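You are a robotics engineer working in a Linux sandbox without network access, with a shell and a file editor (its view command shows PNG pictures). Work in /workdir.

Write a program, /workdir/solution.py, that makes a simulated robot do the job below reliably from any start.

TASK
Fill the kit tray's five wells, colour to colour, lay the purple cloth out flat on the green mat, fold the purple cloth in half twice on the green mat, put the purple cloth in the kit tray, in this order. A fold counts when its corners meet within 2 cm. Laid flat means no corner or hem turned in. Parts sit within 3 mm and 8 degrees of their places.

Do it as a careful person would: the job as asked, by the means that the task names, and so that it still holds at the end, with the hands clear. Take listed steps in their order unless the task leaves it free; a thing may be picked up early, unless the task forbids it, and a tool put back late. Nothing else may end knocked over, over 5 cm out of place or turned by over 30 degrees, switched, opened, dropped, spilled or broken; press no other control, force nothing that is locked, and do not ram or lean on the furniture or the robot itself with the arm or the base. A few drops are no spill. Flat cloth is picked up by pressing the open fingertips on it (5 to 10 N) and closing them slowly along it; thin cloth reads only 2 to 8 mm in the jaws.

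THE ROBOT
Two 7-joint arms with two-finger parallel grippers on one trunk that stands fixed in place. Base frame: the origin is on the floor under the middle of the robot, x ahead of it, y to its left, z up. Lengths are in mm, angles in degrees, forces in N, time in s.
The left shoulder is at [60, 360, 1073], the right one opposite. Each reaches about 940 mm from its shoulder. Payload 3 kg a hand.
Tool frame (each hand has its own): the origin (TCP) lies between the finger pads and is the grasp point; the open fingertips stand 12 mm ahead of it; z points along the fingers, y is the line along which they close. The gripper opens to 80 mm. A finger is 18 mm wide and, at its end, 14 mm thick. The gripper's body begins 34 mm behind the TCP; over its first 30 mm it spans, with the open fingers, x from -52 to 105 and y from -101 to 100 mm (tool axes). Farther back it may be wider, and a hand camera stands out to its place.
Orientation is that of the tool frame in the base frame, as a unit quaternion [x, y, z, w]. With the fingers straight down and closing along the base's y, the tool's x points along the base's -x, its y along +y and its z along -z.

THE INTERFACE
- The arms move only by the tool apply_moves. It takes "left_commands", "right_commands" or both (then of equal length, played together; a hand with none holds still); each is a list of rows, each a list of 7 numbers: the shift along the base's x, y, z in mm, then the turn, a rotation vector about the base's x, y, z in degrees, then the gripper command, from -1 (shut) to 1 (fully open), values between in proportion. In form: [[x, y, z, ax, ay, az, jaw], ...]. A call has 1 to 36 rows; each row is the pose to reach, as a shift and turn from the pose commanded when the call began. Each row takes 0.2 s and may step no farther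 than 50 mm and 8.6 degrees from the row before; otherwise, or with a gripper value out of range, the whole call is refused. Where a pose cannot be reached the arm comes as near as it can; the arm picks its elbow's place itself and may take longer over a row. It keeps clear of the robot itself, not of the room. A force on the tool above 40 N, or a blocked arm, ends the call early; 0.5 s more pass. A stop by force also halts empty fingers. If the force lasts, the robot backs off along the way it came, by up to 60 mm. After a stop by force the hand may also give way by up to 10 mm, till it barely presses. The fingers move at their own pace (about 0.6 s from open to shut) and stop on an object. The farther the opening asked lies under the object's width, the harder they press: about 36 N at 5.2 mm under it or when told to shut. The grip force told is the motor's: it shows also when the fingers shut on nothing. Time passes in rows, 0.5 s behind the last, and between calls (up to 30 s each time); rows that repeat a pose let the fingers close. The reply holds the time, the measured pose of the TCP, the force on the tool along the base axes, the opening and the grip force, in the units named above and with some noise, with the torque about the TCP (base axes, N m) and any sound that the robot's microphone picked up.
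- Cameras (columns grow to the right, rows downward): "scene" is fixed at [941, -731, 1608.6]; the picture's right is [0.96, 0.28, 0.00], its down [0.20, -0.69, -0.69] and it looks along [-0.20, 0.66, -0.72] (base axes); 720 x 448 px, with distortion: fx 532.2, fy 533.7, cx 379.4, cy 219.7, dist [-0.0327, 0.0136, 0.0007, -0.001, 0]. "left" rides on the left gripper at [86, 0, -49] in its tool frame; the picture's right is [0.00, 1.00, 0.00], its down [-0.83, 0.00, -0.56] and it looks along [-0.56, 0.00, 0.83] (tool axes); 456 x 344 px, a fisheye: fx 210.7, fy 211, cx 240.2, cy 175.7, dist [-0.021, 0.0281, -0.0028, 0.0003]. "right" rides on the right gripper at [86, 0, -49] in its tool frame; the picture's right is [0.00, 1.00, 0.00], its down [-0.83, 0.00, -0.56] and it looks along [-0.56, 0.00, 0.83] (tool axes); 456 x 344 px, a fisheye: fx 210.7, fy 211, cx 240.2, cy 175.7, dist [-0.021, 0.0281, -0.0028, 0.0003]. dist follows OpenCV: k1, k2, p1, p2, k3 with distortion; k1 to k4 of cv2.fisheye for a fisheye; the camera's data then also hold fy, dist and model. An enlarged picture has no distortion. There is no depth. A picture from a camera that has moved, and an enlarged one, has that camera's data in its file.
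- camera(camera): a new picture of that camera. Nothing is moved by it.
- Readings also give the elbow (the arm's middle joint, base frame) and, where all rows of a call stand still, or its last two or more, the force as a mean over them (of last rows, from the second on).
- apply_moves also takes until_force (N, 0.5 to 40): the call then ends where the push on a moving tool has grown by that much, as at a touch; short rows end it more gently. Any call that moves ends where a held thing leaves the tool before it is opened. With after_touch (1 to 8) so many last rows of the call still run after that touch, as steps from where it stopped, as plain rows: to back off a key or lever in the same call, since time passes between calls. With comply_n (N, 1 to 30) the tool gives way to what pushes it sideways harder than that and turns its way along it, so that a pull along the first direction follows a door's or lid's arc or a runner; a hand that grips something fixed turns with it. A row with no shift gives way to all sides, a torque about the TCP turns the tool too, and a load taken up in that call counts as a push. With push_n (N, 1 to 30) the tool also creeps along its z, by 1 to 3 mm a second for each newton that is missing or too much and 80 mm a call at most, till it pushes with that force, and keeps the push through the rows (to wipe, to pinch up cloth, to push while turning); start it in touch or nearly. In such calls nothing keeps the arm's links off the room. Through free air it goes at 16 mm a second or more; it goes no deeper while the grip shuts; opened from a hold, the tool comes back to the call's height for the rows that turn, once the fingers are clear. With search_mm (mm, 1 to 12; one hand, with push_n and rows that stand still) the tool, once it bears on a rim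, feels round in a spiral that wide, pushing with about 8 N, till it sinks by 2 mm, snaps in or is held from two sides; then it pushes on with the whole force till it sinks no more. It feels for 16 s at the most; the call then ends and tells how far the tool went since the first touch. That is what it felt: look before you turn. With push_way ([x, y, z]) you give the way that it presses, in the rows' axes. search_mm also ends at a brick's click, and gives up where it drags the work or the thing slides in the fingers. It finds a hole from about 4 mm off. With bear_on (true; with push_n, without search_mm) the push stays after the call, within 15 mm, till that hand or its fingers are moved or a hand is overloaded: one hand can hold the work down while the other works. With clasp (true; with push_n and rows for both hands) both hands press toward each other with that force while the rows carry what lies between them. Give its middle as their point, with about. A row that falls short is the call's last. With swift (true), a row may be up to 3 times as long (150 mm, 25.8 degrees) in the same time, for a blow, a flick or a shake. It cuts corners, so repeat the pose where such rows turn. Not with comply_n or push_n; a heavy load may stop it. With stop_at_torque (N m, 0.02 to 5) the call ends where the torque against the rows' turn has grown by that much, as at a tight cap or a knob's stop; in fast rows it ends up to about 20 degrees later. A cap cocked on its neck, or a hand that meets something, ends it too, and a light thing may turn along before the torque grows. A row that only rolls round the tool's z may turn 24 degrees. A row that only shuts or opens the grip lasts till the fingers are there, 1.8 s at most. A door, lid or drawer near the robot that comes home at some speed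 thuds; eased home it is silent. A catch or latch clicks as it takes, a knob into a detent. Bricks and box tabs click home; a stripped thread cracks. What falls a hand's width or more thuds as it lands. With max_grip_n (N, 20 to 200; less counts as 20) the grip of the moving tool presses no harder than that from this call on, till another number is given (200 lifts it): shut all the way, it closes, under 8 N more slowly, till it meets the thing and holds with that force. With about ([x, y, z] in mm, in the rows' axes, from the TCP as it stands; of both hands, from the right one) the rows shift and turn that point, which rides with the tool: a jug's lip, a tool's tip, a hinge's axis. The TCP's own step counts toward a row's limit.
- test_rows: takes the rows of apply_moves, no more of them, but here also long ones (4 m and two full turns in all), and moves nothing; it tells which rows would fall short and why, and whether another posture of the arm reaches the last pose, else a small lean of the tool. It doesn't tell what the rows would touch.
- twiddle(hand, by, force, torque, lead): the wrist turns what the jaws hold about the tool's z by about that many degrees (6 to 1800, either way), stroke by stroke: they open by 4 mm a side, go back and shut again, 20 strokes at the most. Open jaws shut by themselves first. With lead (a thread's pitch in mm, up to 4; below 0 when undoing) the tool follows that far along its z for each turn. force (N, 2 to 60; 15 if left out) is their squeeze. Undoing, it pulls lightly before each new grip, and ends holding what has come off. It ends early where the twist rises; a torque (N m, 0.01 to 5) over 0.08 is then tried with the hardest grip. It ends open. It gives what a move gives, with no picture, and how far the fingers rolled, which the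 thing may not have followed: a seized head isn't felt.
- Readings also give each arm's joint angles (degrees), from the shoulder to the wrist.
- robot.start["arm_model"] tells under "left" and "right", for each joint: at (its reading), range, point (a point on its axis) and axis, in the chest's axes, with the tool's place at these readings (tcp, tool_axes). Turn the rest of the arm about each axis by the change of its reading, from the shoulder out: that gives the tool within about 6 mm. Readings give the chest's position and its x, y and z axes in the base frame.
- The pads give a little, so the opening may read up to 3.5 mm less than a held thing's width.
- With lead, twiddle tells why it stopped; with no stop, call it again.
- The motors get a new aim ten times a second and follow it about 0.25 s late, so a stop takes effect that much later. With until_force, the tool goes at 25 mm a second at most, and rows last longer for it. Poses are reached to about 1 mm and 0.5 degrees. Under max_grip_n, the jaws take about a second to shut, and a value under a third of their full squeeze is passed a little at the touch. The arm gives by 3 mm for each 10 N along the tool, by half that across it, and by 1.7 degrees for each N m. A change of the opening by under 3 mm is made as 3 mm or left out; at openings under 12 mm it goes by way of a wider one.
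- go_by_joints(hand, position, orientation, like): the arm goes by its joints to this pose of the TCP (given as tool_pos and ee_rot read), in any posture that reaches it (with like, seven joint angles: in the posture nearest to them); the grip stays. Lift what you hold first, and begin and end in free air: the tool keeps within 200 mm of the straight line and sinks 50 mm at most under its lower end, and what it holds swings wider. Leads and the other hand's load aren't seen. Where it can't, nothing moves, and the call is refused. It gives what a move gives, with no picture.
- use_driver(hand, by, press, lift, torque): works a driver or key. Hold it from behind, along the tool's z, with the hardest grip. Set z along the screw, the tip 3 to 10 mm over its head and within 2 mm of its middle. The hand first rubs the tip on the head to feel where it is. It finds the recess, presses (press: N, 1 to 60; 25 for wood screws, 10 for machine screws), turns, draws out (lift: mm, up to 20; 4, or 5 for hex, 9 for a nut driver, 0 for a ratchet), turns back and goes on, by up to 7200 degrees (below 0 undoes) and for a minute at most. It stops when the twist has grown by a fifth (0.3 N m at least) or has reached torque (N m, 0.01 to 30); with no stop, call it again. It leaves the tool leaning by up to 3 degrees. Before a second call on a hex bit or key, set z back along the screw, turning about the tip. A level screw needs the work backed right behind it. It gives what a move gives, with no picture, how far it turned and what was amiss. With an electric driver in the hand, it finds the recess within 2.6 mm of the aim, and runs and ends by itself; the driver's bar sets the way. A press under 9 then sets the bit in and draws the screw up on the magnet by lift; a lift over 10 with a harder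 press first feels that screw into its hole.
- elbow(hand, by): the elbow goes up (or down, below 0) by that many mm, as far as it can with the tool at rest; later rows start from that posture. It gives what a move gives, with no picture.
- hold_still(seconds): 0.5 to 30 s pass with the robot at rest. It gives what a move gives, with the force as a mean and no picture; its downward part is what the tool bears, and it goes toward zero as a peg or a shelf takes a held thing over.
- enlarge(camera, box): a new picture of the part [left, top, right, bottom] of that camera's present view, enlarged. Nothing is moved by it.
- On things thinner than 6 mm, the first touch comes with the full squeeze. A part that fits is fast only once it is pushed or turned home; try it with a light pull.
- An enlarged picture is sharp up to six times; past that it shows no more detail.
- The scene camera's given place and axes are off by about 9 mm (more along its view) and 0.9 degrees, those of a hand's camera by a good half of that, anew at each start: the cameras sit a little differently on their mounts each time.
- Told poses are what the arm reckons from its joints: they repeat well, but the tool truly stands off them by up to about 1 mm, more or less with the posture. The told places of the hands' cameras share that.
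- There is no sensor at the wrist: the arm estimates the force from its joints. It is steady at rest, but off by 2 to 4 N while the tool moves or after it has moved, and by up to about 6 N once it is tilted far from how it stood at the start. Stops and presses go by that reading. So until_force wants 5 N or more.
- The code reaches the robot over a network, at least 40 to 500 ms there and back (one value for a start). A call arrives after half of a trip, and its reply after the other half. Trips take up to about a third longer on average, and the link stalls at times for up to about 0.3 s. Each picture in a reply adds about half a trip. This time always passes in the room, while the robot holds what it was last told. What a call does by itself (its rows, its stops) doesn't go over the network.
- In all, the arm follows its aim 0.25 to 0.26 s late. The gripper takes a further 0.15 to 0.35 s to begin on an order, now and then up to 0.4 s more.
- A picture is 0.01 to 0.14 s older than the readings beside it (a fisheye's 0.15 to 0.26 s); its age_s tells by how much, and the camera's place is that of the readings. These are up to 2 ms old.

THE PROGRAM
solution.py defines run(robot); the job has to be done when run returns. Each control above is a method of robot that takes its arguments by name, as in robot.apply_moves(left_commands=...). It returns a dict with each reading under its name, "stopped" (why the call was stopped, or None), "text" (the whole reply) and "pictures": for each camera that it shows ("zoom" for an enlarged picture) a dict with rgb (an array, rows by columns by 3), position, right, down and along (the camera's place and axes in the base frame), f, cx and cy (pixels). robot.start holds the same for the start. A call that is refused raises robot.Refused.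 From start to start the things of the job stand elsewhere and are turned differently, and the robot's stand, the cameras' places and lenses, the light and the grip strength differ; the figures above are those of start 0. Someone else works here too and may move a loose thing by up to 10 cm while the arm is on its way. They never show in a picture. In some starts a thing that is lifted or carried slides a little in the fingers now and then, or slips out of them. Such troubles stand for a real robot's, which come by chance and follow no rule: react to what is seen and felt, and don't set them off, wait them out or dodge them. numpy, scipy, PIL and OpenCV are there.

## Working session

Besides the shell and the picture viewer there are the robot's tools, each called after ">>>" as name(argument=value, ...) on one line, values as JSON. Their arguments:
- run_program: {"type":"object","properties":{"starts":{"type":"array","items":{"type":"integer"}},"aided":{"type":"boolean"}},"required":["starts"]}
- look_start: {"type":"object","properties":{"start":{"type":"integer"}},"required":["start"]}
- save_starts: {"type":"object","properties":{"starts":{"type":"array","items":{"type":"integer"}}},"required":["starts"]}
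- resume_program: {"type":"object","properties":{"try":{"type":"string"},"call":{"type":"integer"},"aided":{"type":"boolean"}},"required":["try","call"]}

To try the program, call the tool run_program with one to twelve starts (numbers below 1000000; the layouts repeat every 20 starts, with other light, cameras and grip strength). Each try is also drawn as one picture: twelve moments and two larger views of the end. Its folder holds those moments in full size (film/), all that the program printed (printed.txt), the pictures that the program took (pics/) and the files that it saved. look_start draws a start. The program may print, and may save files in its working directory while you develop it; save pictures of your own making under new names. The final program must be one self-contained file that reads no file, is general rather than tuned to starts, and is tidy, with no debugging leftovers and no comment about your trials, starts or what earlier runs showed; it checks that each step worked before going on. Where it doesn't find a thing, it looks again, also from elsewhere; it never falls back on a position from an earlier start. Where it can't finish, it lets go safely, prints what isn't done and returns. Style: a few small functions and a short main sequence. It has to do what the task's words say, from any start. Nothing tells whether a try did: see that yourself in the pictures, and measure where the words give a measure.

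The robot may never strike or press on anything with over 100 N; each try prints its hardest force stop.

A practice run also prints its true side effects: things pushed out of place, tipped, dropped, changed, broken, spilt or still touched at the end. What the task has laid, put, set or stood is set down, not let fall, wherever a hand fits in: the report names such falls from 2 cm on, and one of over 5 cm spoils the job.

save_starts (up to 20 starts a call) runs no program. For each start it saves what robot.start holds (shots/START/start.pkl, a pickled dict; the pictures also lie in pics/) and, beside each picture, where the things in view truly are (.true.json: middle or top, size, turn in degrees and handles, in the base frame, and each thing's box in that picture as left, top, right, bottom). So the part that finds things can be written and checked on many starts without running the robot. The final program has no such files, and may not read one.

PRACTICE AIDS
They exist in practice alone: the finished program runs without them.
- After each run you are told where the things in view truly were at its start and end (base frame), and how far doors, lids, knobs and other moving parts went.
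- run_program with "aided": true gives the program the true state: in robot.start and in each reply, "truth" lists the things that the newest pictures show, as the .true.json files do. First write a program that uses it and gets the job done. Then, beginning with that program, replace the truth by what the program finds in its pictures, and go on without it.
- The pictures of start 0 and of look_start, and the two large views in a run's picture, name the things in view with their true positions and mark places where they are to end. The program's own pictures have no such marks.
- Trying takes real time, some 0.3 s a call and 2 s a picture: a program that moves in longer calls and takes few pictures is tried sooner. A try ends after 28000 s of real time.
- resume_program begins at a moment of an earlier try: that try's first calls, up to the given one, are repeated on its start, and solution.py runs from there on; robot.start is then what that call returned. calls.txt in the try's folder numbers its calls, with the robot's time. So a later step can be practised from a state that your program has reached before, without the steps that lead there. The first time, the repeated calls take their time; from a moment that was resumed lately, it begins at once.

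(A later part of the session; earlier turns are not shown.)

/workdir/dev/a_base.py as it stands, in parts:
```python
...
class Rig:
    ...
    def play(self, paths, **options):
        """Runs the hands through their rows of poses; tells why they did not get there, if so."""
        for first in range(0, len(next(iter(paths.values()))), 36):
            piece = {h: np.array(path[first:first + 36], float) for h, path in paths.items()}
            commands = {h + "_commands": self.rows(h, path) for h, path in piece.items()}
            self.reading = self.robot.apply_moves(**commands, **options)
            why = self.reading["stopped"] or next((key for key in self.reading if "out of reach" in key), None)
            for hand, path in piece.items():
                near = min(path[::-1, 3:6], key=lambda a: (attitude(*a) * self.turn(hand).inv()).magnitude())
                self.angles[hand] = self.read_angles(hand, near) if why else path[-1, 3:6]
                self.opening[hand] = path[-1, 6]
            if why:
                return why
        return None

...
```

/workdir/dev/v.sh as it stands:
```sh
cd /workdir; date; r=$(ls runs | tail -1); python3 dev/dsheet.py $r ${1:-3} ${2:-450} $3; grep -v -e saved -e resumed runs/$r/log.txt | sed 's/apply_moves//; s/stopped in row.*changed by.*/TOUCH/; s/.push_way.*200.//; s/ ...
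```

```bash
cd /workdir; for s in 2 3 4 16; do echo == $s; sed -n '/MOUNT/,$p' runs/049_start$s/log.txt | grep -v '^#' | cut -c1-250; done
```

```text
== 2
MOUNT {'left': [-4.32, 5.6, -6.1, -0.15, -0.14, 0.28], 'right': [-2.07, 0.79, -3.52, 0.29, -0.49, -0.05]} {'left': [1.109, 1.0, 0.962], 'right': [0.987, 1.0, 1.036]} 741.55 Tray(middle=array([ 776.38, -110.57]), yaw=np.float64(0.14592660986202277), s
mat Frame(middle=array([895.  , 364.04]), yaw=np.float64(-0.05377965333403173), size=array([680., 700.])) [554.67  14.36]
edge -31.79 [522.88  14.39] True stopped in row 11 (right hand): the force on the tool changed by as much as was asked; the commanded pose now lies on the row's line, as far along as the tool got
saved d011_see
corner 3.29 [ 694.33 -274.89] -23.12 right [ 722.84 -287.06  754.55    6.28    0.    -60.6    30.  ]
saved d012_corner
refined [ 691.62 -274.11] -23.75
spread None
saved d013_see
sheet [575.76 213.14] 17.38 [290.   276.12] [[478, 38], [755, 124], [672, 388], [396, 301]]
flat? 20.98 [ 0.   10.95 15.29  0.  ]
saved d014_see
corner 10.92 [740.17 121.5 ] 128.28 left [720.96 145.84 754.55 -17.96   0.   -56.24  30.  ]
saved d015_corner
refined [739.81 120.88] 126.08
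spread None
saved d016_see
sheet [609.46 202.8 ] 42.86 [279.66 279.52] [[602, 5], [807, 195], [616, 400], [411, 210]]
flat? 4.94 [3.26 4.28 2.5  0.  ]
saved d017_see
sheet [692.63 206.73] 3.87 [288.57 284.  ] [[558, 55], [846, 74], [826, 358], [539, 338]]
flat? 7.02 [12.99  3.43  2.75  1.68]
saved d018_see
sheet [693.7  207.15] 3.75 [286.36 284.48] [[560, 55], [845, 74], [827, 358], [541, 339]]
flat? 6.28 [9.6  2.94 3.35 1.1 ]
saved d019_see
sheet [698.35 213.46] 1.67 [287.23 287.85] [[558, 65], [846, 73], [837, 361], [550, 353]]
flat? 6.72 [10.78  1.16  5.57  1.77]
saved d020_see
sheet [698.57 213.8 ] 1.4 [286.5  286.89] [[558, 66], [845, 73], [838, 360], [551, 353]]
flat? 6.32 [10.43  1.4   4.11  1.67]
saved d021_see
sheet [698.65 214.22] 1.13 [286.36 285.63] [[558, 68], [844, 74], [838, 359], [552, 354]]
flat? 7.07 [10.36  1.81  3.3   0.95]
saved d022_see
corner 2.19 [546.76 353.16] -43.4 left [569.29 331.86 754.55  -3.16   0.   130.23  30.  ]
saved d023_corner
refined [544.79 351.57] -40.65
spread None
saved d024_see
sheet [640.27 227.71] 42.58 [276.27 283.85] [[634, 29], [838, 216], [645, 425], [442, 238]]
flat? 9.72 [ 3.38 22.35 11.91  0.  ]
saved d025_see
corner 2.2 [634.93  32.54] 87.1 left [636.5   63.5  754.55 -27.22   0.   -24.32  30.  ]
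saved d026_corner
refined [634.47  29.66] 88.16
saved d027_see
corner 2.71 [635.98 418.01] -88.59 left [636.84 383.02 754.55   2.29   0.   180.88  38.  ]
saved d028_corner
refined [636.9  421.25] -89.14
saved d029_see
corner 4.88 [632.95  36.11] 87.22 left [634.88  76.06 754.55 -26.29   0.   -23.51  46.  ]
saved d030_corner
refined [632.3   32.65] 87.53
saved d031_see
corner 5.08 [633.82  38.83] 89.01 left [634.43  73.83 754.55 -26.49   0.   -25.5   38.  ]
saved d032_corner
refined [634.84  36.29] 90.57
saved d033_see
corner 3.52 [633.27  27.17] 88.86 left [634.17  72.16 754.55 -26.63   0.   -25.49  60.  ]
saved d034_corner
refined [634.36  24.58] 90.83
spread None
saved d035_see
sheet [670.21 198.  ] -13.0 [264.14 175.58] [[521, 142], [779, 82], [818, 253], [561, 313]]
flat? 33.42 [ 0.   74.32  9.62  7.77]
== 3
MOUNT {'left': [-0.67, -3.85, -9.04, -0.04, 0.65, -0.09], 'right': [5.81, 1.17, 9.21, -0.1, 0.32, -0.2]} {'left': [0.989, 1.0, 1.091], 'right': [0.994, 1.0, 1.06]} 740.97 Tray(middle=array([ 776.52, -111.07]), yaw=np.float64(0.027590524292724416), si
mat Frame(middle=array([895.19, 360.07]), yaw=np.float64(-0.416438622834581), size=array([680., 700.])) [552.66  12.55]
edge -30.0 [522.66  12.77] True stopped in row 12 (right hand): the force on the tool changed by as much as was asked; the commanded pose now lies on the row's line, as far along as the tool got
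saved d011_see
corner 3.15 [ 694.97 -274.09] -24.38 right [ 723.2  -286.89  753.97    6.3     0.    -59.32   30.  ]
saved d012_corner
refined [ 691.09 -274.03] -23.18
spread None
saved d013_see
sheet [576.67 194.71] 29.65 [290. 273.] [[518, 4], [770, 147], [635, 385], [383, 241]]
flat? 28.88 [ 0.   11.94 14.02  0.  ]
saved d014_see
corner 10.69 [736.21 115.14] 126.77 left [717.66 139.97 753.97 -18.49   0.   -55.26  30.  ]
saved d015_corner
refined [741.19 119.59] 126.09
spread None
saved d016_see
sheet [617.49 201.61] 40.74 [277.95 279.06] [[603, 5], [813, 186], [631, 398], [421, 216]]
flat? 5.85 [4.03 1.54 7.16 0.  ]
saved d017_see
corner 1.56 [626.92 392.53] -92.99 left [625.31 361.58 753.97   0.17   0.   183.16  30.  ]
saved d018_corner
refined [626.25 398.06] -92.65
saved d019_see
corner 2.92 [606.48   7.64] 88.65 left [607.3   42.63 753.97 -30.09   0.   -28.74  38.  ]
saved d020_corner
refined [608.8    8.34] 87.57
saved d021_see
corner 4.35 [606.22   2.82] 88.72 left [607.11  42.81 753.97 -30.09   0.   -28.8   46.  ]
saved d022_corner
refined [608.62   3.99] 87.13
spread None
saved d023_see
sheet [613.08 192.35] 43.27 [283.84 286.19] [[607, -9], [814, 185], [618, 393], [411, 199]]
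flat? 2.89 [12.12  0.75  8.12  0.  ]
saved d024_see
sheet [612.94 192.4 ] 43.04 [283.4  286.42] [[607, -8], [814, 184], [618, 393], [411, 200]]
flat? 2.76 [9.16 1.19 7.52 0.  ]
saved d025_see
sheet [697.66 205.91] 2.59 [289.71 287.42] [[559, 55], [848, 68], [835, 356], [546, 342]]
flat? 3.51 [12.72  0.84  8.19  1.92]
saved d026_see
sheet [698.04 205.91] 2.62 [289.4  287.56] [[560, 55], [849, 68], [836, 356], [546, 342]]
flat? 3.68 [12.73  1.14  8.55  2.17]
saved d027_see
sheet [698.38 205.71] 2.68 [288.81 287.43] [[560, 55], [849, 68], [835, 356], [547, 342]]
flat? 3.2 [13.13  0.34  8.09  2.18]
saved d028_see
corner 1.86 [544.89 344.93] -44.29 left [567.08 323.28 753.97  -4.13   0.   130.16  30.  ]
saved d029_corner
refined [541.9  343.41] -39.79
spread None
saved d030_see
sheet [634.4  220.47] -44.43 [279.65 279.93] [[436, 218], [636, 22], [832, 222], [632, 418]]
flat? 5.22 [ 0.    7.53 21.45  9.09]
saved d031_see
sheet [634.03 219.59] -43.27 [277.47 282.21] [[436, 211], [638, 21], [831, 227], [629, 417]]
flat? 6.29 [0.   8.42 1.1  9.34]
== 4
MOUNT {'left': [3.88, 1.93, 1.2, 1.07, 0.96, 0.2], 'right': [3.82, 2.36, -4.88, 0.08, 0.05, 0.2]} {'left': [0.951, 1.0, 1.036], 'right': [0.996, 1.0, 1.005]} 741.43 Tray(middle=array([ 776.4 , -109.63]), yaw=np.float64(0.0697302013436306), size=None)
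mat Frame(middle=array([897.01, 362.71]), yaw=np.float64(-0.2463511917522524), size=array([680., 700.])) [555.51  14.17]
edge -32.84 [522.67  14.32] True stopped in row 10 (right hand): the force on the tool changed by as much as was asked; the commanded pose now lies on the row's line, as far along as the tool got
saved d018_see
corner 3.47 [ 693.76 -273.46] -23.13 right [ 722.27 -285.63  754.43    6.41    0.    -60.46   30.  ]
saved d019_corner
refined [ 690.76 -272.16] -24.14
spread None
saved d020_see
sheet [578.66 213.56] 16.42 [290.   275.19] [[478, 40], [756, 122], [678, 386], [400, 304]]
flat? 19.63 [ 0.   10.6  24.09  0.  ]
saved d021_see
corner 10.81 [741.01 117.47] 126.55 left [722.55 142.37 754.43 -18.19   0.   -54.73  30.  ]
saved d022_corner
refined [742.34 120.21] 125.51
spread None
saved d023_see
sheet [619.92 203.19] 44.54 [285.01 273.67] [[614, 5], [817, 205], [625, 400], [422, 200]]
flat? 7.95 [3.4  1.85 3.53 0.  ]
saved d024_see
corner 2.8 [629.95 397.54] -93.36 left [628.13 366.59 754.43   0.66   0.   184.03  30.  ]
saved d025_corner
refined [626.8 401.8] -91.57
saved d026_see
corner 2.63 [614.45   9.93] 90.55 left [614.11  44.93 754.43 -29.63   0.   -30.17  38.  ]
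saved d027_corner
refined [611.17   8.85] 89.03
spread None
saved d028_see
sheet [614.44 195.77] 44.26 [287.4  287.45] [[611, -7], [817, 193], [617, 398], [411, 198]]
flat? 1.97 [12.24  0.49  8.85  0.  ]
saved d029_see
sheet [614.23 194.58] 44.37 [285.83 287.76] [[612, -8], [817, 191], [615, 397], [411, 197]]
flat? 2.38 [9.2  1.72 8.63 0.  ]
saved d030_see
sheet [695.9  208.64] 4.16 [290.36 288.97] [[561, 53], [851, 75], [830, 363], [540, 342]]
flat? 3.24 [12.44  1.45  8.27  0.7 ]
saved d031_see
sheet [696.39 208.9 ] 4.2 [290.26 288.88] [[562, 54], [851, 75], [830, 363], [541, 342]]
flat? 3.41 [12.1   1.2   8.69  0.96]
saved d032_see
sheet [696.38 208.75] 4.2 [290.24 288.95] [[562, 54], [851, 75], [830, 363], [541, 342]]
flat? 3.76 [12.37  1.62  8.51  1.33]
saved d033_see
corner 2.42 [539.23 342.35] -42.09 left [562.24 321.57 754.43  -4.38   0.   127.71  30.  ]
saved d034_corner
refined [536.38 342.54] -39.24
spread None
saved d035_see
sheet [636.74 220.5 ] -41.55 [278.09 285.64] [[437, 205], [646, 21], [835, 235], [627, 419]]
flat? 10.36 [ 0.   11.09 20.84  9.15]
saved d036_see
sheet [634.72 219.98] -41.87 [280.77 284.81] [[435, 207], [644, 20], [834, 232], [625, 419]]
flat? 5.78 [ 0.   12.08  1.03  9.46]
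saved d037_see
sheet [634.27 225.2 ] -45.93 [285.12 282.73] [[433, 229], [631, 24], [834, 221], [636, 425]]
flat? 6.15 [ 0.    7.95  1.6  13.56]
saved d038_see
sheet [633.19 220.59] -44.86 [283.87 280.92] [[433, 221], [634, 20], [832, 220], [631, 420]]
flat? 6.47 [0.   6.57 1.72 8.5 ]
saved d039_see
sheet [692.97 229.4 ] -11.68 [283.96 282.02] [[525, 120], [803, 62], [860, 338], [582, 396]]
flat? 25.12 [ 0.    7.81  3.35 10.44]
== 16
MOUNT {'left': [2.4, 1.22, -13.78, -0.61, 0.86, -0.03], 'right': [0.54, 1.25, 0.22, -0.57, 0.05, 0.05]} {'left': [0.946, 1.0, 1.08], 'right': [0.864, 1.0, 1.121]} 739.73 Tray(middle=array([ 775.62, -110.63]), yaw=np.float64(0.10114137417931775), size
mat Frame(middle=array([894.02, 370.17]), yaw=np.float64(0.10442037729035725), size=array([680., 700.])) [554.66  19.55]
edge -31.29 [523.37  19.5 ] True stopped in row 11 (right hand): the force on the tool changed by as much as was asked; the commanded pose now lies on the row's line, as far along as the tool got
saved d011_see
corner 3.16 [ 691.9  -274.11] -23.31 right [ 720.37 -286.38  752.73    6.37    0.    -60.32   30.  ]
saved d012_corner
refined [ 691.57 -273.99] -24.02
spread None
saved d013_see
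sheet [576.42 222.01] 16.5 [290.   275.87] [[476, 48], [754, 130], [676, 395], [398, 313]]
flat? 20.9 [ 0.   10.9  16.51  0.  ]
saved d014_see
corner 10.93 [739.07 128.65] 128.76 left [719.66 152.83 752.73 -17.43   0.   -56.19  30.  ]
saved d015_corner
refined [743.12 131.32] 127.78
spread None
saved d016_see
sheet [607.63 209.6 ] 44.24 [283.37 274.23] [[601, 12], [804, 210], [613, 406], [410, 208]]
flat? 6.18 [3.33 6.31 2.75 0.  ]
saved d017_see
corner 2.04 [615.15 404.95] -91.87 left [614.13 373.96 752.73   1.45   0.   183.33  30.  ]
saved d018_corner
refined [616.81 408.45] -92.53
saved d019_see
corner 2.85 [602.56  16.85] 90.31 left [602.37  51.85 752.73 -29.6    0.   -29.91  38.  ]
saved d020_corner
refined [603.49  14.82] 91.56
saved d021_see
corner 3.7 [611.17 404.08] -93.43 left [608.78 364.16 752.73   0.44   0.   183.88  46.  ]
saved d022_corner
refined [611.39 407.47] -93.59
saved d023_see
corner 4.6 [597.24  25.53] 88.18 left [598.35  60.51 752.73 -29.08   0.   -27.26  38.  ]
saved d024_corner
refined [598.34  23.04] 88.99
spread None
saved d025_see
sheet [646.21 132.31] -19.93 [239.63 290.  ] [[484, 36], [709, -44], [808, 227], [582, 309]]
flat? 147.31 [  0.   197.22   4.03   2.02]
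saved d026_see
corner 3.34 [575.37 119.9 ] 63.6 left [589.15 147.67 752.73 -21.86   0.     4.54  30.  ]
saved d027_corner
refined [573.5  117.04] 62.33
spread None
saved d028_see
sheet [633.71 289.38] 13.69 [290.02 191.05] [[515, 162], [797, 230], [751, 416], [470, 347]]
flat? 66.45 [  0.     3.82 118.76   0.  ]
```

```bash
cd /workdir; cat dev/dsheet.py; ls runs/049_start3 | head -100
```

```text
import sys,glob,cv2,numpy as np,os
run,cols,h=sys.argv[1],int(sys.argv[2]),int(sys.argv[3])
fs=sorted(glob.glob(f'runs/{run}*/d[0-9]*.jpg'))
if len(sys.argv)>4:
    s=sys.argv[4]
    if ':' in s: a,b=map(int,s.split(':')); fs=[f for f in fs if a<=int(os.path.basename(f)[1:4])<=b]
    elif s[0].isdigit(): fs=[f for f in fs if int(os.path.basename(f)[1:4]) in map(int,s.split(','))]
    else: fs=[f for f in fs if any(k in os.path.basename(f) for k in s.split(','))]
ims=[]
for f in fs:
    im=cv2.imread(f); k=h/max(im.shape[:2]); im=cv2.resize(im,None,fx=k,fy=k,interpolation=cv2.INTER_AREA)
    im=(255*(im/255.)**0.8).astype(np.uint8)
    c=np.zeros((h,h,3),np.uint8); c[:min(h,im.shape[0]),:min(h,im.shape[1])]=im[:h,:h]
    cv2.putText(c,f.split('start')[1].split('/')[0]+' '+os.path.basename(f)[:-4],(3,12),0,0.42,(0,255,255),1); ims.append(c)
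while len(ims)%cols: ims.append(np.zeros_like(ims[0]))
cv2.imwrite('dev/s.png',np.vstack([np.hstack(ims[i:i+cols]) for i in range(0,len(ims),cols)]))
print(len(fs))
calls.txt
d001_green.jpg
d002_green.jpg
d003_orange.jpg
d004_orange.jpg
d005_blue.jpg
d006_blue.jpg
d007_red.jpg
d008_red.jpg
d009_yellow.jpg
d010_yellow.jpg
d011_see.jpg
d012_corner.jpg
d013_see.jpg
d014_see.jpg
d015_corner.jpg
d016_see.jpg
d017_see.jpg
d018_corner.jpg
d019_see.jpg
d020_corner.jpg
d021_see.jpg
d022_corner.jpg
d023_see.jpg
d024_see.jpg
d025_see.jpg
d026_see.jpg
d027_see.jpg
d028_see.jpg
d029_corner.jpg
d030_see.jpg
d031_see.jpg
film
film.png
log.txt
pics
printed.txt
solution.py
```

```bash
cd /workdir; python3 dev/dsheet.py 049_start3 3 520 11,12,13,15,16,22,23,25,27
```

```text
9
```

View /workdir/dev/s.png

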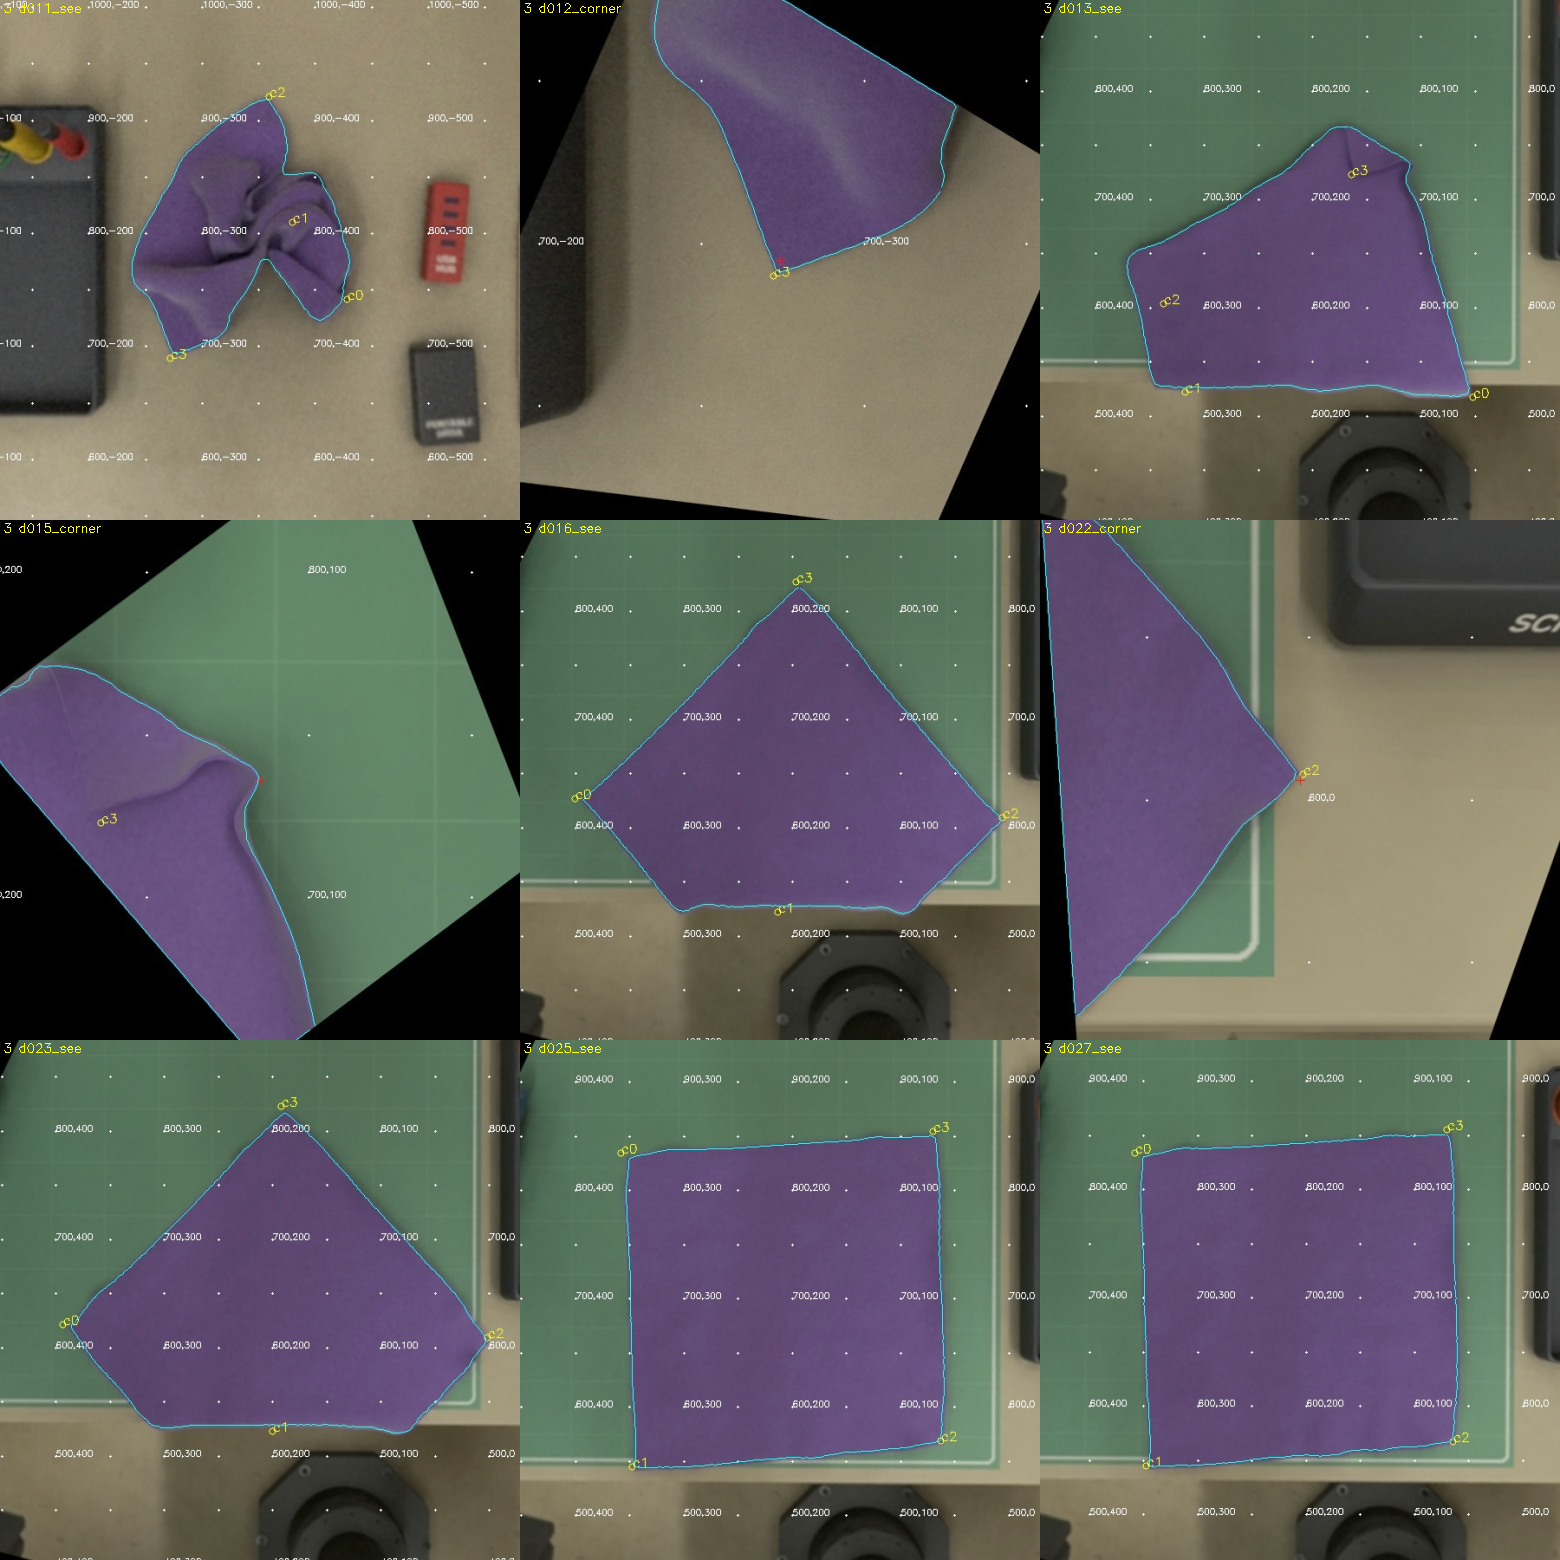

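```bash
cd /workdir; sed -n '/d011_see/,/d023_see/p' runs/049_start3/log.txt | sed 's/apply_moves//; s/stopped in row.*changed by.*/TOUCH/; s/.push_way.*200.//; s/, /,/g; s/ q\[[^]]*\] e\[[^]]*\]//g' | cut -c1-200
```

```text
saved d011_see
corner 3.15 [ 694.97 -274.09] -24.38 right [ 723.2  -286.89  753.97    6.3     0.    -59.32   30.  ]
#183 t=314.5 (6s)   r:[723.6,-286.6,884.0] F[-0.3,0.6,0.8] w31.1 g0.1  
saved d012_corner
refined [ 691.09 -274.03] -23.18
#185 t=316.1 (2s)   r:[719.4,-286.0,799.2] F[-1.1,-0.2,0.2] w31.1 g0.0  
#186 t=319.4 (8s)  {'until_force': 5} r:[719.9,-286.4,754.4] F[0.5,0.1,1.7] w29.1 g0.0 TOUCH
#187 t=328.3 (32s)  {'max_grip_n': 200,'push_n': 7,'push_way': [0,0,-1]} r:[720.2,-286.0,754.0] F[0.0,0.5,8.1] w2.4 g11.4  
#188 t=330.2 (8s)   r:[742.2,-297.1,850.6] F[0.1,0.4,-0.3] w2.4 g11.3  
#189 t=333.7 (13s)   r:[669.8,-295.7,1180.4] F[1.7,0.3,-1.3] w2.4 g12.0  
#190 t=341.4 (23s)   r:[465.1,292.9,767.4] F[-0.1,1.0,0.1] w2.4 g11.8  
#191 t=347.9 (31s)   r:[743.8,141.0,764.6] F[-0.6,1.2,0.1] w2.4 g11.4  
spread None
#192 t=349.4 (3s)   r:[743.9,140.9,765.0] F[-1.0,1.1,-0.6] w20.2 g0.1  
#193 t=350.6 (4s)   r:[743.3,140.7,794.5] F[0.6,0.2,-0.5] w20.2 g0.1  
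#194 t=352.3 (3s)   r:[743.6,140.4,911.3] F[-0.7,2.5,-0.7] w20.2 g0.0  
#195 t=358.1 (7s) go_by_joints {'hand': 'right','position': [560.0,-380.0,1050.0],'like': [0,0,0,120,0,75,-170],'orientation': [-0.984807753012208,6.030208312509488e-17,-0.17364817766693041,1.06328842
#196 t=361.0 (4s)   l:[582.0,226.8,1038.7] F[1.1,0.5,2.6] w80.1 g0.1  
saved d013_see
sheet [576.67 194.71] 29.65 [290. 273.] [[518,4],[770,147],[635,385],[383,241]]
flat? 28.88 [ 0.   11.94 14.02  0.  ]
#198 t=362.4 (2s)   l:[605.6,225.8,1022.1] F[1.1,-0.7,2.8] w80.1 g0.0  
saved d014_see
corner 10.69 [736.21 115.14] 126.77 left [717.66 139.97 753.97 -18.49   0.   -55.26  30.  ]
#200 t=371.1 (12s)   l:[716.3,140.2,885.2] F[1.0,-0.8,3.0] w29.9 g0.0  
#201 t=372.2 (1s)   l:[717.6,140.6,883.8] F[-0.3,-0.5,2.5] w29.9 g0.1  
saved d015_corner
refined [741.19 119.59] 126.09
#203 t=373.6 (2s)   l:[723.5,144.3,800.0] F[0.5,0.3,2.6] w29.9 g0.1  
#204 t=376.9 (5s)  {'until_force': 5} l:[723.1,144.2,754.1] F[-0.4,-1.0,3.9] w29.9 g0.0 TOUCH
#205 t=389.6 (44s)  {'max_grip_n': 200,'push_n': 7,'push_way': [0,0,-1]} l:[723.0,144.4,753.8] F[-0.2,-2.3,7.2] w2.0 g4.1  
#206 t=391.5 (5s)   l:[707.3,164.7,852.0] F[-0.4,0.4,1.1] w2.0 g4.1  
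#207 t=397.2 (18s)   l:[674.7,165.1,1180.2] F[0.6,0.3,2.3] w2.0 g4.2  
#208 t=403.2 (19s)   l:[463.1,223.2,762.1] F[0.1,-0.1,1.7] w2.0 g4.5  
#209 t=409.8 (18s)   l:[804.0,221.1,762.2] F[-0.4,-0.3,1.7] w2.0 g4.1  
spread None
#210 t=411.2 (4s)   l:[804.4,220.2,762.0] F[0.0,-0.5,2.0] w20.1 g0.0  
#211 t=412.3 (2s)   l:[804.7,220.8,791.5] F[-0.6,-0.9,1.8] w20.1 g0.1  
#212 t=414.0 (1s)   l:[804.4,220.0,912.0] F[-0.7,-0.2,2.4] w20.1 g0.0  
#213 t=418.7 (3s)   l:[582.8,227.5,1037.4] F[1.4,0.4,2.2] w80.1 g0.0  
saved d016_see
sheet [617.49 201.61] 40.74 [277.95 279.06] [[603,5],[813,186],[631,398],[421,216]]
flat? 5.85 [4.03 1.54 7.16 0.  ]
#215 t=420.1 (1s)   l:[618.0,215.5,1022.1] F[1.0,-0.3,3.0] w80.1 g0.1  
saved d017_see
corner 1.56 [626.92 392.53] -92.99 left [625.31 361.58 753.97   0.17   0.   183.16  30.  ]
#217 t=422.9 (2s)   l:[625.3,361.9,884.5] F[0.3,-0.4,1.4] w29.9 g0.2  
saved d018_corner
refined [626.25 398.06] -92.65
#219 t=424.5 (1s)   l:[624.7,367.3,799.3] F[0.9,0.1,1.6] w29.9 g0.0  
#220 t=427.7 (5s)  {'until_force': 5} l:[625.1,366.7,753.4] F[0.3,-0.5,2.1] w29.9 g0.0 TOUCH
#221 t=437.0 (19s)  {'max_grip_n': 200,'push_n': 7,'push_way': [0,0,-1]} l:[625.5,367.8,753.4] F[1.0,0.2,5.7] w0.0 g25.8  
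#222 t=439.0 (5s)   l:[623.5,342.1,850.8] F[-0.6,-0.8,-0.2] w0.0 g25.3  
#223 t=441.5 (2s)   l:[581.8,215.8,1022.5] F[0.7,0.1,1.4] w80.1 g0.1  
saved d019_see
corner 2.92 [606.48   7.64] 88.65 left [607.3   42.63 753.97 -30.09   0.   -28.74  38.  ]
#225 t=449.7 (9s)   l:[607.2,42.2,884.0] F[-0.2,0.5,2.8] w38.9 g0.1  
saved d020_corner
refined [608.8    8.34] 87.57
#227 t=451.1 (1s)   l:[611.2,44.2,799.9] F[-0.4,-0.1,1.7] w38.9 g0.1  
#228 t=454.3 (4s)  {'until_force': 5} l:[610.3,42.7,753.3] F[0.5,-0.5,3.2] w36.0 g0.3 TOUCH
#229 t=462.6 (21s)  {'max_grip_n': 200,'push_n': 7,'push_way': [0,0,-1]} l:[610.2,42.6,753.2] F[0.5,-0.8,7.4] w0.9 g1.8  
#230 t=464.5 (5s)   l:[610.4,67.6,852.3] F[0.0,-0.3,1.2] w0.3 g0.1  
#231 t=472.4 (10s)   l:[580.5,216.1,1021.7] F[0.6,-0.4,2.7] w79.2 g0.0  
saved d021_see
corner 4.35 [606.22   2.82] 88.72 left [607.11  42.81 753.97 -30.09   0.   -28.8   46.  ]
#233 t=480.6 (8s)   l:[606.5,43.0,884.4] F[1.0,0.5,2.6] w47.3 g0.2  
saved d022_corner
refined [608.62   3.99] 87.13
#235 t=482.0 (1s)   l:[611.0,43.5,800.6] F[0.7,-0.9,2.5] w47.3 g0.0  
#236 t=485.2 (6s)  {'until_force': 5} l:[611.3,44.0,753.4] F[-0.6,-0.5,1.9] w44.4 g0.1 TOUCH
#237 t=494.3 (25s)  {'max_grip_n': 200,'push_n': 7,'push_way': [0,0,-1]} l:[611.5,43.8,753.2] F[0.3,0.8,8.2] w1.0 g0.8  
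#238 t=496.2 (6s)   l:[610.7,69.5,850.0] F[0.2,-1.0,1.9] w0.9 g0.0  
#239 t=500.8 (5s)   l:[611.5,69.4,1181.4] F[1.0,-0.9,1.5] w0.9 g0.1  
#240 t=506.9 (8s)   l:[464.1,223.2,762.3] F[0.2,0.1,1.6] w0.9 g0.2  
#241 t=513.4 (8s)   l:[804.0,220.8,761.3] F[-0.1,-0.1,2.6] w0.9 g0.1  
spread None
#242 t=514.9 (1s)   l:[804.1,220.7,761.6] F[0.2,-0.2,2.5] w19.7 g0.1  
#243 t=516.0 (1s)   l:[804.1,221.0,791.3] F[0.5,0.4,1.4] w19.7 g0.0  
#244 t=517.7 (2s)   l:[804.5,219.7,911.6] F[1.7,0.1,1.8] w19.7 g0.1  
#245 t=522.4 (4s)   l:[581.9,228.2,1038.2] F[0.7,-0.7,2.1] w79.7 g0.0  
saved d023_see
```

```bash
cd /workdir; tail -45 runs/043_start0/solution.py; cat dev/c_try.py | head -120
```

```text
def corners():
    return np.array(_T["purple cloth"]["own_corners"], float)
def osave(rig, view, name, centre, r=220, marks=(), lines=()):
    "top-down picture, x up and y to the left, 50 mm ticks"
    g = 2 * r / 600
    xs, ys = centre[0] + r - np.arange(600) * g, centre[1] + r - np.arange(600) * g
    pts = at_height(np.stack(np.meshgrid(xs, ys, indexing="ij"), -1), rig.table + 1)
    px = view.pixels(pts).astype(np.float32)
    im = cv2.remap(np.array(view.pic["rgb"]), px[..., 0], px[..., 1], cv2.INTER_LINEAR)
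    to = lambda p: (int((centre[1] + r - p[1]) / g), int((centre[0] + r - p[0]) / g))
    for x in range(400, 1300, 50):
        for y in range(-700, 800, 50):
            cv2.circle(im, to((x, y)), 1, (255, 255, 255), -1)
            if x % 100 == 0 and y % 100 == 0: cv2.putText(im, f"{x},{y}", to((x, y)), 0, 0.33, (255, 255, 255), 1)
    if "purple cloth" in _T:
        for i, c in enumerate(_T["purple cloth"]["own_corners"]):
            cv2.circle(im, to(c), 4, (255, 255, 0), 1); cv2.putText(im, f"c{i}", to(c), 0, 0.5, (255, 255, 0), 1)
    for m in marks: cv2.drawMarker(im, to(m), (255, 0, 0), cv2.MARKER_CROSS, 10, 1)
    for l in lines: cv2.polylines(im, [np.int32([to(p) for p in l])], False, (0, 255, 255), 1)
    save(name, im)
def over(rig, hand, name, centre, r=220, height=330, back=60):
    out = rig.radial(hand, centre)
    eye = np.r_[np.array(centre[:2]) - back * toward(out), rig.table + height]
    rig.go(hand, np.r_[rig.eye_pose(hand, eye, out, LOOK_DOWN + 18), 80], rest=1)
    v = rig.zoom(hand, around(at_height(centre, rig.table), r)); truth()
    osave(rig, v, name, centre, r); return v
def run(robot):
    rig = resume(robot, {"right": [-0.85, 3.86, -9.58, -0.41, -0.13, -0.04]}, rolls=(180, -50))
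    rig.opening["right"] = 0
    H = lambda p, yaw: held(rig, "right", np.array(p, float), yaw)
    rig.go("right", H([450, -100, 1180], 90), H([430, 100, 950], 90), H([440, 200, 830], 90), H([470, 290, 766], 90), step=30, rest=3)
    snap(rig, "hang", [480, 250], 200, 30)
    rig.go("right", H([570, 290, 766], 90), step=12)
    snap(rig, "drag0", [520, 270], 120, 30)
    rig.go("right", H([620, 285, 768], 75), step=12)
    snap(rig, "drag1", [560, 250], 160, 30)
    rig.go("right", H([690, 215, 766], 50), level(rig, "right", np.array([750, 140, 763.]), 42), step=15)
    snap(rig, "drag2", [650, 220], 200, 30)
    rig.jaws(["right"], 20)
    a = rig.at("right")[:2] + 12 * np.sin(np.radians(rig.angles["right"][1])) * toward(42)
    rig.go("right", rig.at("right") + [0, 0, 30], step=15)
    hsnap(rig, "right", "open"); truth()
    iron(rig, "right", a - 24 * toward(-48), -48, 42)
    rig.go("right", [600, -200, 1000])
    snap(rig, "end", [650, 220], 200, 30)

def tip_drop(tilt):
    return 12.5 * np.cos(np.radians(tilt)) + 9 * abs(np.sin(np.radians(tilt)))

def pinch_pose(rig, hand, spot, heading, tilt, roll, opening):
    back = 12 * np.sin(np.radians(tilt)) - min(9, tilt * 0.6) * np.cos(np.radians(tilt))
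    return np.r_[np.array(spot[:2]) - back * toward(heading), rig.table + tip_drop(tilt), heading, tilt, roll, opening]

def pinch(rig, poses, force=7):
    rig.move({h: [raised(p, 50), raised(p, 12)] for h, p in poses.items()}, step=35, rest=1)
    for h, p in poses.items():
        rig.go(h, raised(p, -6)[:3], step=5, until_force=5)
    now = {h: rig.pose(h) for h in poses}
    rows = int(max(p[6] for p in now.values()) / 4)
    rig.play({h: [np.r_[p[:6], w] for w in np.r_[np.linspace(p[6], 0, rows + 1), 0, 0, 0]] for h, p in now.items()}, push_n=force, push_way=[0, 0, -1], max_grip_n=200)

def corner_dir(rig, hand, c, v=None):
    v = v or rig.zoom(hand, around(c, 60))
    a = np.arange(0, 360, 2.0)
    m = v.sample(v.mask("purple"), at_height(c[:2] + 25 * toward(a), rig.table + 1)) > 0.5
    return bearing(toward(a[m]).sum(0))

def corner_pose(rig, hand, c, d, inside=28, opening=36, least=10, roll=None):
    spot = np.array(c[:2]) + inside * toward(d)
    out = rig.radial(hand, spot)
    heading = out + (d - out + 90) % 180 - 90
    for tilt in range(least, 50, 3):
        p = pinch_pose(rig, hand, spot, heading, tilt, CAMERA_AHEAD[hand] if roll is None else roll, opening)
        if rig.spare_reach(hand, p) > 12: break
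    log("corner_pose", hand, c, d, p)
    return p

def pair(centre, way, span, z, la, ra):
    "poses of both hands: way is the bearing from the left to the right hand"
    d = toward(way) * span / 2
    return {"left": np.r_[np.array(centre) - d, z, la], "right": np.r_[np.array(centre) + d, z, ra]}

def both(rig, steps, **kw):
    return rig.move({h: [s[h] for s in steps] for h in HANDS}, **kw)

def held(rig, hand, point, yaw, spare=15):
    "pose at point whose fingers' line lies along yaw, leaning outward only as far as the reach needs"
    out = rig.radial(hand, point)
    for tilt in range(0, 50, 2):
        if rig.spare_reach(hand, np.r_[point, out, tilt, 0]) > spare: break
    return np.r_[point, out, tilt, out - yaw]

def vert(rig, hand, point, yaw):
    out = rig.radial(hand, point)
    return np.r_[point, out, 0, out - yaw]

def unpinch(rig, hands, opening, force=4):
    for h in hands:
        rig.go(h, at_height(rig.at(h), rig.table + 7), step=5, until_force=5)
    rig.play({h: [np.r_[rig.pose(h)[:6], w] for w in np.r_[np.linspace(8, opening, 7), opening]] for h in hands}, push_n=force, push_way=[0, 0, -1])

def ear(rig, hand, c, d, yaw, inside=31, opening=30):
    spot = np.array(c[:2]) + inside * toward(d)
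    return np.r_[vert(rig, hand, at_height(spot, rig.table + 12.5), yaw), opening]

def take_ear(rig, hand, k, near_yaw, tries=((31, 30), (35, 38), (40, 46))):
    for inside, opening in tries:
        snap(rig, "before", corners()[k], 70, 30); c = corners()
        d = bearing(unit(c[k - 1] - c[k]) + unit(c[(k + 1) % 4] - c[k]))
        p = ear(rig, hand, c[k], d, near_yaw + (d + 90 - near_yaw + 90) % 180 - 90, inside, opening)
        pinch(rig, {hand: p})
        if rig.width(hand) > 0.6: return True
        rig.go(hand, raised(rig.pose(hand), 30))

def unear(rig, hand, d, opening, force=3):
    rig.go(hand, at_height(rig.at(hand), rig.table + 7), step=5, until_force=5)
    p = rig.pose(hand)
    rows = [np.r_[p[:2] - w / 2 * toward(d), p[2:6], w] for w in np.r_[np.linspace(8, opening + 4, 7), opening + 4]]
    rig.play({hand: rows}, push_n=force, push_way=[0, 0, -1])
    rig.go(hand, rig.at(hand) + [0, 0, 40], step=20)

def touch(rig, poses):
    rig.move({h: [raised(p, 50), raised(p, 12)] for h, p in poses.items()}, step=35, rest=1)
    for h, p in poses.items():
        rig.go(h, raised(p, -6)[:3], step=5, until_force=5)

def jump(rig, hand, pose, like):
    rig.reading = rig.robot.go_by_joints(hand=hand, position=[float(v) for v in pose[:3]], orientation=attitude(*pose[3:6]).as_quat().tolist(), like=like)
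    rig.angles[hand] = np.array(pose[3:6], float)

SKEW = {"left": -30.0, "right": 0.0}
EDGE_LIKE = {"left": [50, 45, -45, 140, 130, 50, -50], "right": [12, 51, 36, 112, -117, 51, 44]}
def flat_grip(hand, tips, dip, opening=0):
    "fingertips meet at tips; the pads' plane holds the y axis and dips ahead by dip"
    down = np.r_[np.cos(np.radians(dip)), 0, -np.sin(np.radians(dip))]
    c, s = toward(SKEW[hand])
    z, x = c * down + [0, s, 0], s * down - [0, c, 0]
    h, t, r = Rotation.from_matrix(np.c_[x, np.cross(z, x), z]).as_euler("ZYZ", degrees=True)
    return np.r_[tips - 12 * z, h, 180 - t, r, opening]
def slide(rig, hand, shift, turn):
    q = rig.pose(hand); q[:2] += shift; q[5] -= turn
    rig.go(hand, q, step=8, push_n=4, push_way=[0, 0, -1])

def leaning(point, lean, yaw):
    h = bearing(lean)
    return np.r_[point, h, dist(lean, 0), h - yaw]

def level(rig, hand, point, yaw, spare=12):
    "closing line (yaw + 90) level; leans about it as far as the reach needs"
    out = rig.radial(hand, point)
    h = out + (yaw - out + 90) % 180 - 90
    for tilt in range(0, 46, 2):
        if rig.spare_reach(hand, np.r_[point, h, tilt, 0]) > spare: break
    return np.r_[point, h, tilt, h - yaw]

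def iron(rig, hand, a, d, yaw, w=50):
    d = toward(d)
    flat = level(rig, hand, at_height(a + w / 2 * d, rig.table + 13), yaw)
    lean = flat[4] * toward(flat[3])
    p = np.r_[leaning(at_height(a - 3 * np.radians(lean), rig.table + tip_drop(flat[4])), lean + 5 * d, yaw), 0]
    rig.go(hand, np.r_[raised(p, 40)[:6], 20], raised(p, 40), raised(p, 12), step=15, rest=2)
    rig.go(hand, raised(p, -6)[:3], step=5, until_force=5)
    p = rig.pose(hand)
    rig.play({hand: [np.r_[p[:2] + u / 2 * d, p[2] + u / 2 * 0.087, p[3:6], u] for u in np.r_[np.linspace(12, w, 6), w, w]]}, push_n=4, push_way=[0, 0, -1])
    q = rig.pose(hand); q[3:6] = flat[3:6]
```

```bash
cd /workdir; sed -n '1,/MOUNT/p' runs/049_start4/log.txt | grep -v -e '^#' -e saved | cut -c1-200; for s in 2 3 4 16; do grep -B1 MOUNT runs/049_start$s/log.txt | head -1 | cut -c1-60; done; sed -n '165,180p' runs/049_start3/calls.txt | cut -c1-150; ls runs/049_start3/pics | head -5; cat runs/049_start3/pics/000_right.json
```

```text
calib left [   3.88    1.93    1.2     1.07    0.96    0.2   741.72  776.38 -109.9    -0.08] 0.47 4
calib right [   3.82    2.36   -4.88    0.08    0.05    0.2   741.43  776.4  -109.63    0.07] 0.38 4
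plan green [ 584.51  -19.68  781.43  -72.02   36.   -180.     52.2 ] 13.63 [ 872.17 -123.51  785.43   16.24   36.   -180.     45.2 ]
refit green [-0.73  0.18  0.34] [ 0. -0.  1.] 0.96
rise 80
refit green [ 1.78  0.3  -0.03] [ 0.01 -0.    1.  ] 0.95
ring [ 871.97 -123.85] [ 872.17 -123.51] foot [  1.78   0.3  -40.03] [ 0.01 -0.    1.  ]
depth 16.87
plan orange [ 663.35 -318.59  787.49   48.93   40.   -180.     54.09] 12.99 [ 872.06  -34.51  791.43   11.84   40.   -180.     47.09]
refit orange [0.49 0.59 0.44] [-0. -0.  1.] 0.97
rise 60
refit orange [-0.47 -0.06  0.08] [-0.01 -0.    1.  ] 0.97
ring [871.64 -34.96] [872.06 -34.51] foot [ -0.47  -0.06 -45.92] [-0.01 -0.    1.  ]
depth 16.46
plan blue [ 563.04  -86.82  806.37   18.51   36.   -180.     46.2 ] 14.12 [ 872.12  -80.51  810.43   48.99   36.   -180.     39.2 ]
refit blue [ 0.01  0.14 -0.07] [0. 0. 1.] 0.94
rise 40
refit blue [ 0.73  1.23 -0.24] [0.02 0.01 1.  ] 0.95
ring [872.08 -80.5 ] [872.12 -80.51] foot [  0.73   1.23 -65.24] [0.02 0.01 1.  ]
depth 15.28
plan red [ 565.98 -181.73  787.43   19.41   30.   -180.     32.  ] 13.12 [ 872.26 -194.51  791.43   36.52   30.   -180.     25.  ]
refit red [ 2.32 -3.24 -0.04] [ 0. -0.  1.] 0.63
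rise 50
refit red [1.13 1.01 0.02] [-0.01 -0.01  1.  ] 0.92
ring [ 872.21 -194.67] [ 872.26 -194.51] foot [  1.13   1.01 -45.98] [-0.01 -0.01  1.  ]
depth 16.92
plan yellow [ 625.77 -258.95  811.45   10.13   32.   -180.     40.  ] 41.91 [ 872.22 -162.51  815.43   53.67   32.   -180.     33.  ]
refit yellow [0.31 1.12 0.07] [-0. -0.  1.] 0.93
rise 40
refit yellow [-7.69 -4.66  0.53] [0.11 0.06 0.99] 0.88
refit yellow [-2.37  2.19  0.04] [ 0.04 -0.03  1.  ] 0.88
ring [ 872.45 -162.7 ] [ 872.22 -162.51] foot [ -2.37   2.19 -69.96] [ 0.04 -0.03  1.  ]
depth 2.79
refit yellow [-2.26  3.07  0.04] [ 0.03 -0.04  1.  ] 0.88
ring [ 872.31 -162.84] [ 872.22 -162.51] foot [ -2.26   3.07 -69.96] [ 0.03 -0.04  1.  ]
depth 2.69
refit yellow [-1.65  3.67  0.07] [ 0.03 -0.05  1.  ] 0.88
ring [ 872.2 -162.7] [ 872.22 -162.51] foot [ -1.65   3.67 -69.93] [ 0.03 -0.05  1.  ]
depth 2.76
refit yellow [-1.15  4.27  0.07] [ 0.02 -0.06  1.  ] 0.88
ring [ 872.19 -162.99] [ 872.22 -162.51] foot [ -1.15   4.27 -69.93] [ 0.02 -0.06  1.  ]
depth 2.76
refit yellow [-1.69  5.65  0.17] [ 0.02 -0.07  1.  ] 0.87
ring [ 872.3 -163.1] [ 872.22 -162.51] foot [ -1.69   5.65 -69.83] [ 0.02 -0.07  1.  ]
depth 2.76
plan yellow [ 618.09 -255.21  811.49   10.64   32.   -180.     40.  ] 45.29 [ 872.22 -162.51  815.43   53.67   32.   -180.     33.  ]
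refit yellow [-0.4   1.03  0.06] [-0. -0.  1.] 0.93
rise 50
refit yellow [1.05 0.55 0.01] [-0.01 -0.    1.  ] 0.94
ring [ 872.22 -162.75] [ 872.22 -162.51] foot [  1.05   0.55 -69.99] [-0.01 -0.    1.  ]
depth 17.42
MOUNT {'left': [3.88, 1.93, 1.2, 1.07, 0.96, 0.2], 'right': [3.82, 2.36, -4.88, 0.08, 0.05, 0.2]} {'left': [0.951, 1.0, 1.036], 'right': [0.996, 1.0, 1.005]} 741.43 Tray(middle=array([ 776.4 , -109.63
#146 t=306.7 (2s) apply_moves  r:[854.2, -188.8, 911.6] F[-0
#170 t=278.1 (2s) apply_moves  r:[853.5, -189.3, 911.4] F[-0
#179 t=279.2 (3s) apply_moves  r:[853.0, -187.6, 910.8] F[-1
#128 t=202.9 (2s) apply_moves  r:[853.4, -187.7, 909.3] F[0.
165 268.8 s enlarge
166 269.2 s enlarge
167 271.2 s apply_moves
168 273.9 s apply_moves
169 276.0 s apply_moves
170 278.1 s apply_moves
171 282.1 s go_by_joints
172 285.2 s apply_moves
173 285.4 s enlarge
174 287.3 s go_by_joints
175 292.9 s go_by_joints
176 295.0 s apply_moves
177 296.1 s apply_moves
178 299.2 s apply_moves
179 302.3 s apply_moves
180 304.4 s apply_moves
000_left.json
000_left.png
000_right.json
000_right.png
000_scene.json
{"position": [423.6, -377.3, 1100.7], "right": [-0.0005, 1.0, 0.0], "down": [0.8274, 0.0005, 0.5617], "along": [0.5617, 0.0003, -0.8274], "f": 210.7, "cx": 240.2, "cy": 175.7, "fy": 211.0, "dist": [-0.021, 0.0281, -0.0028, 0.0003], "model": "fisheye", "age_s": 0.195}
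```

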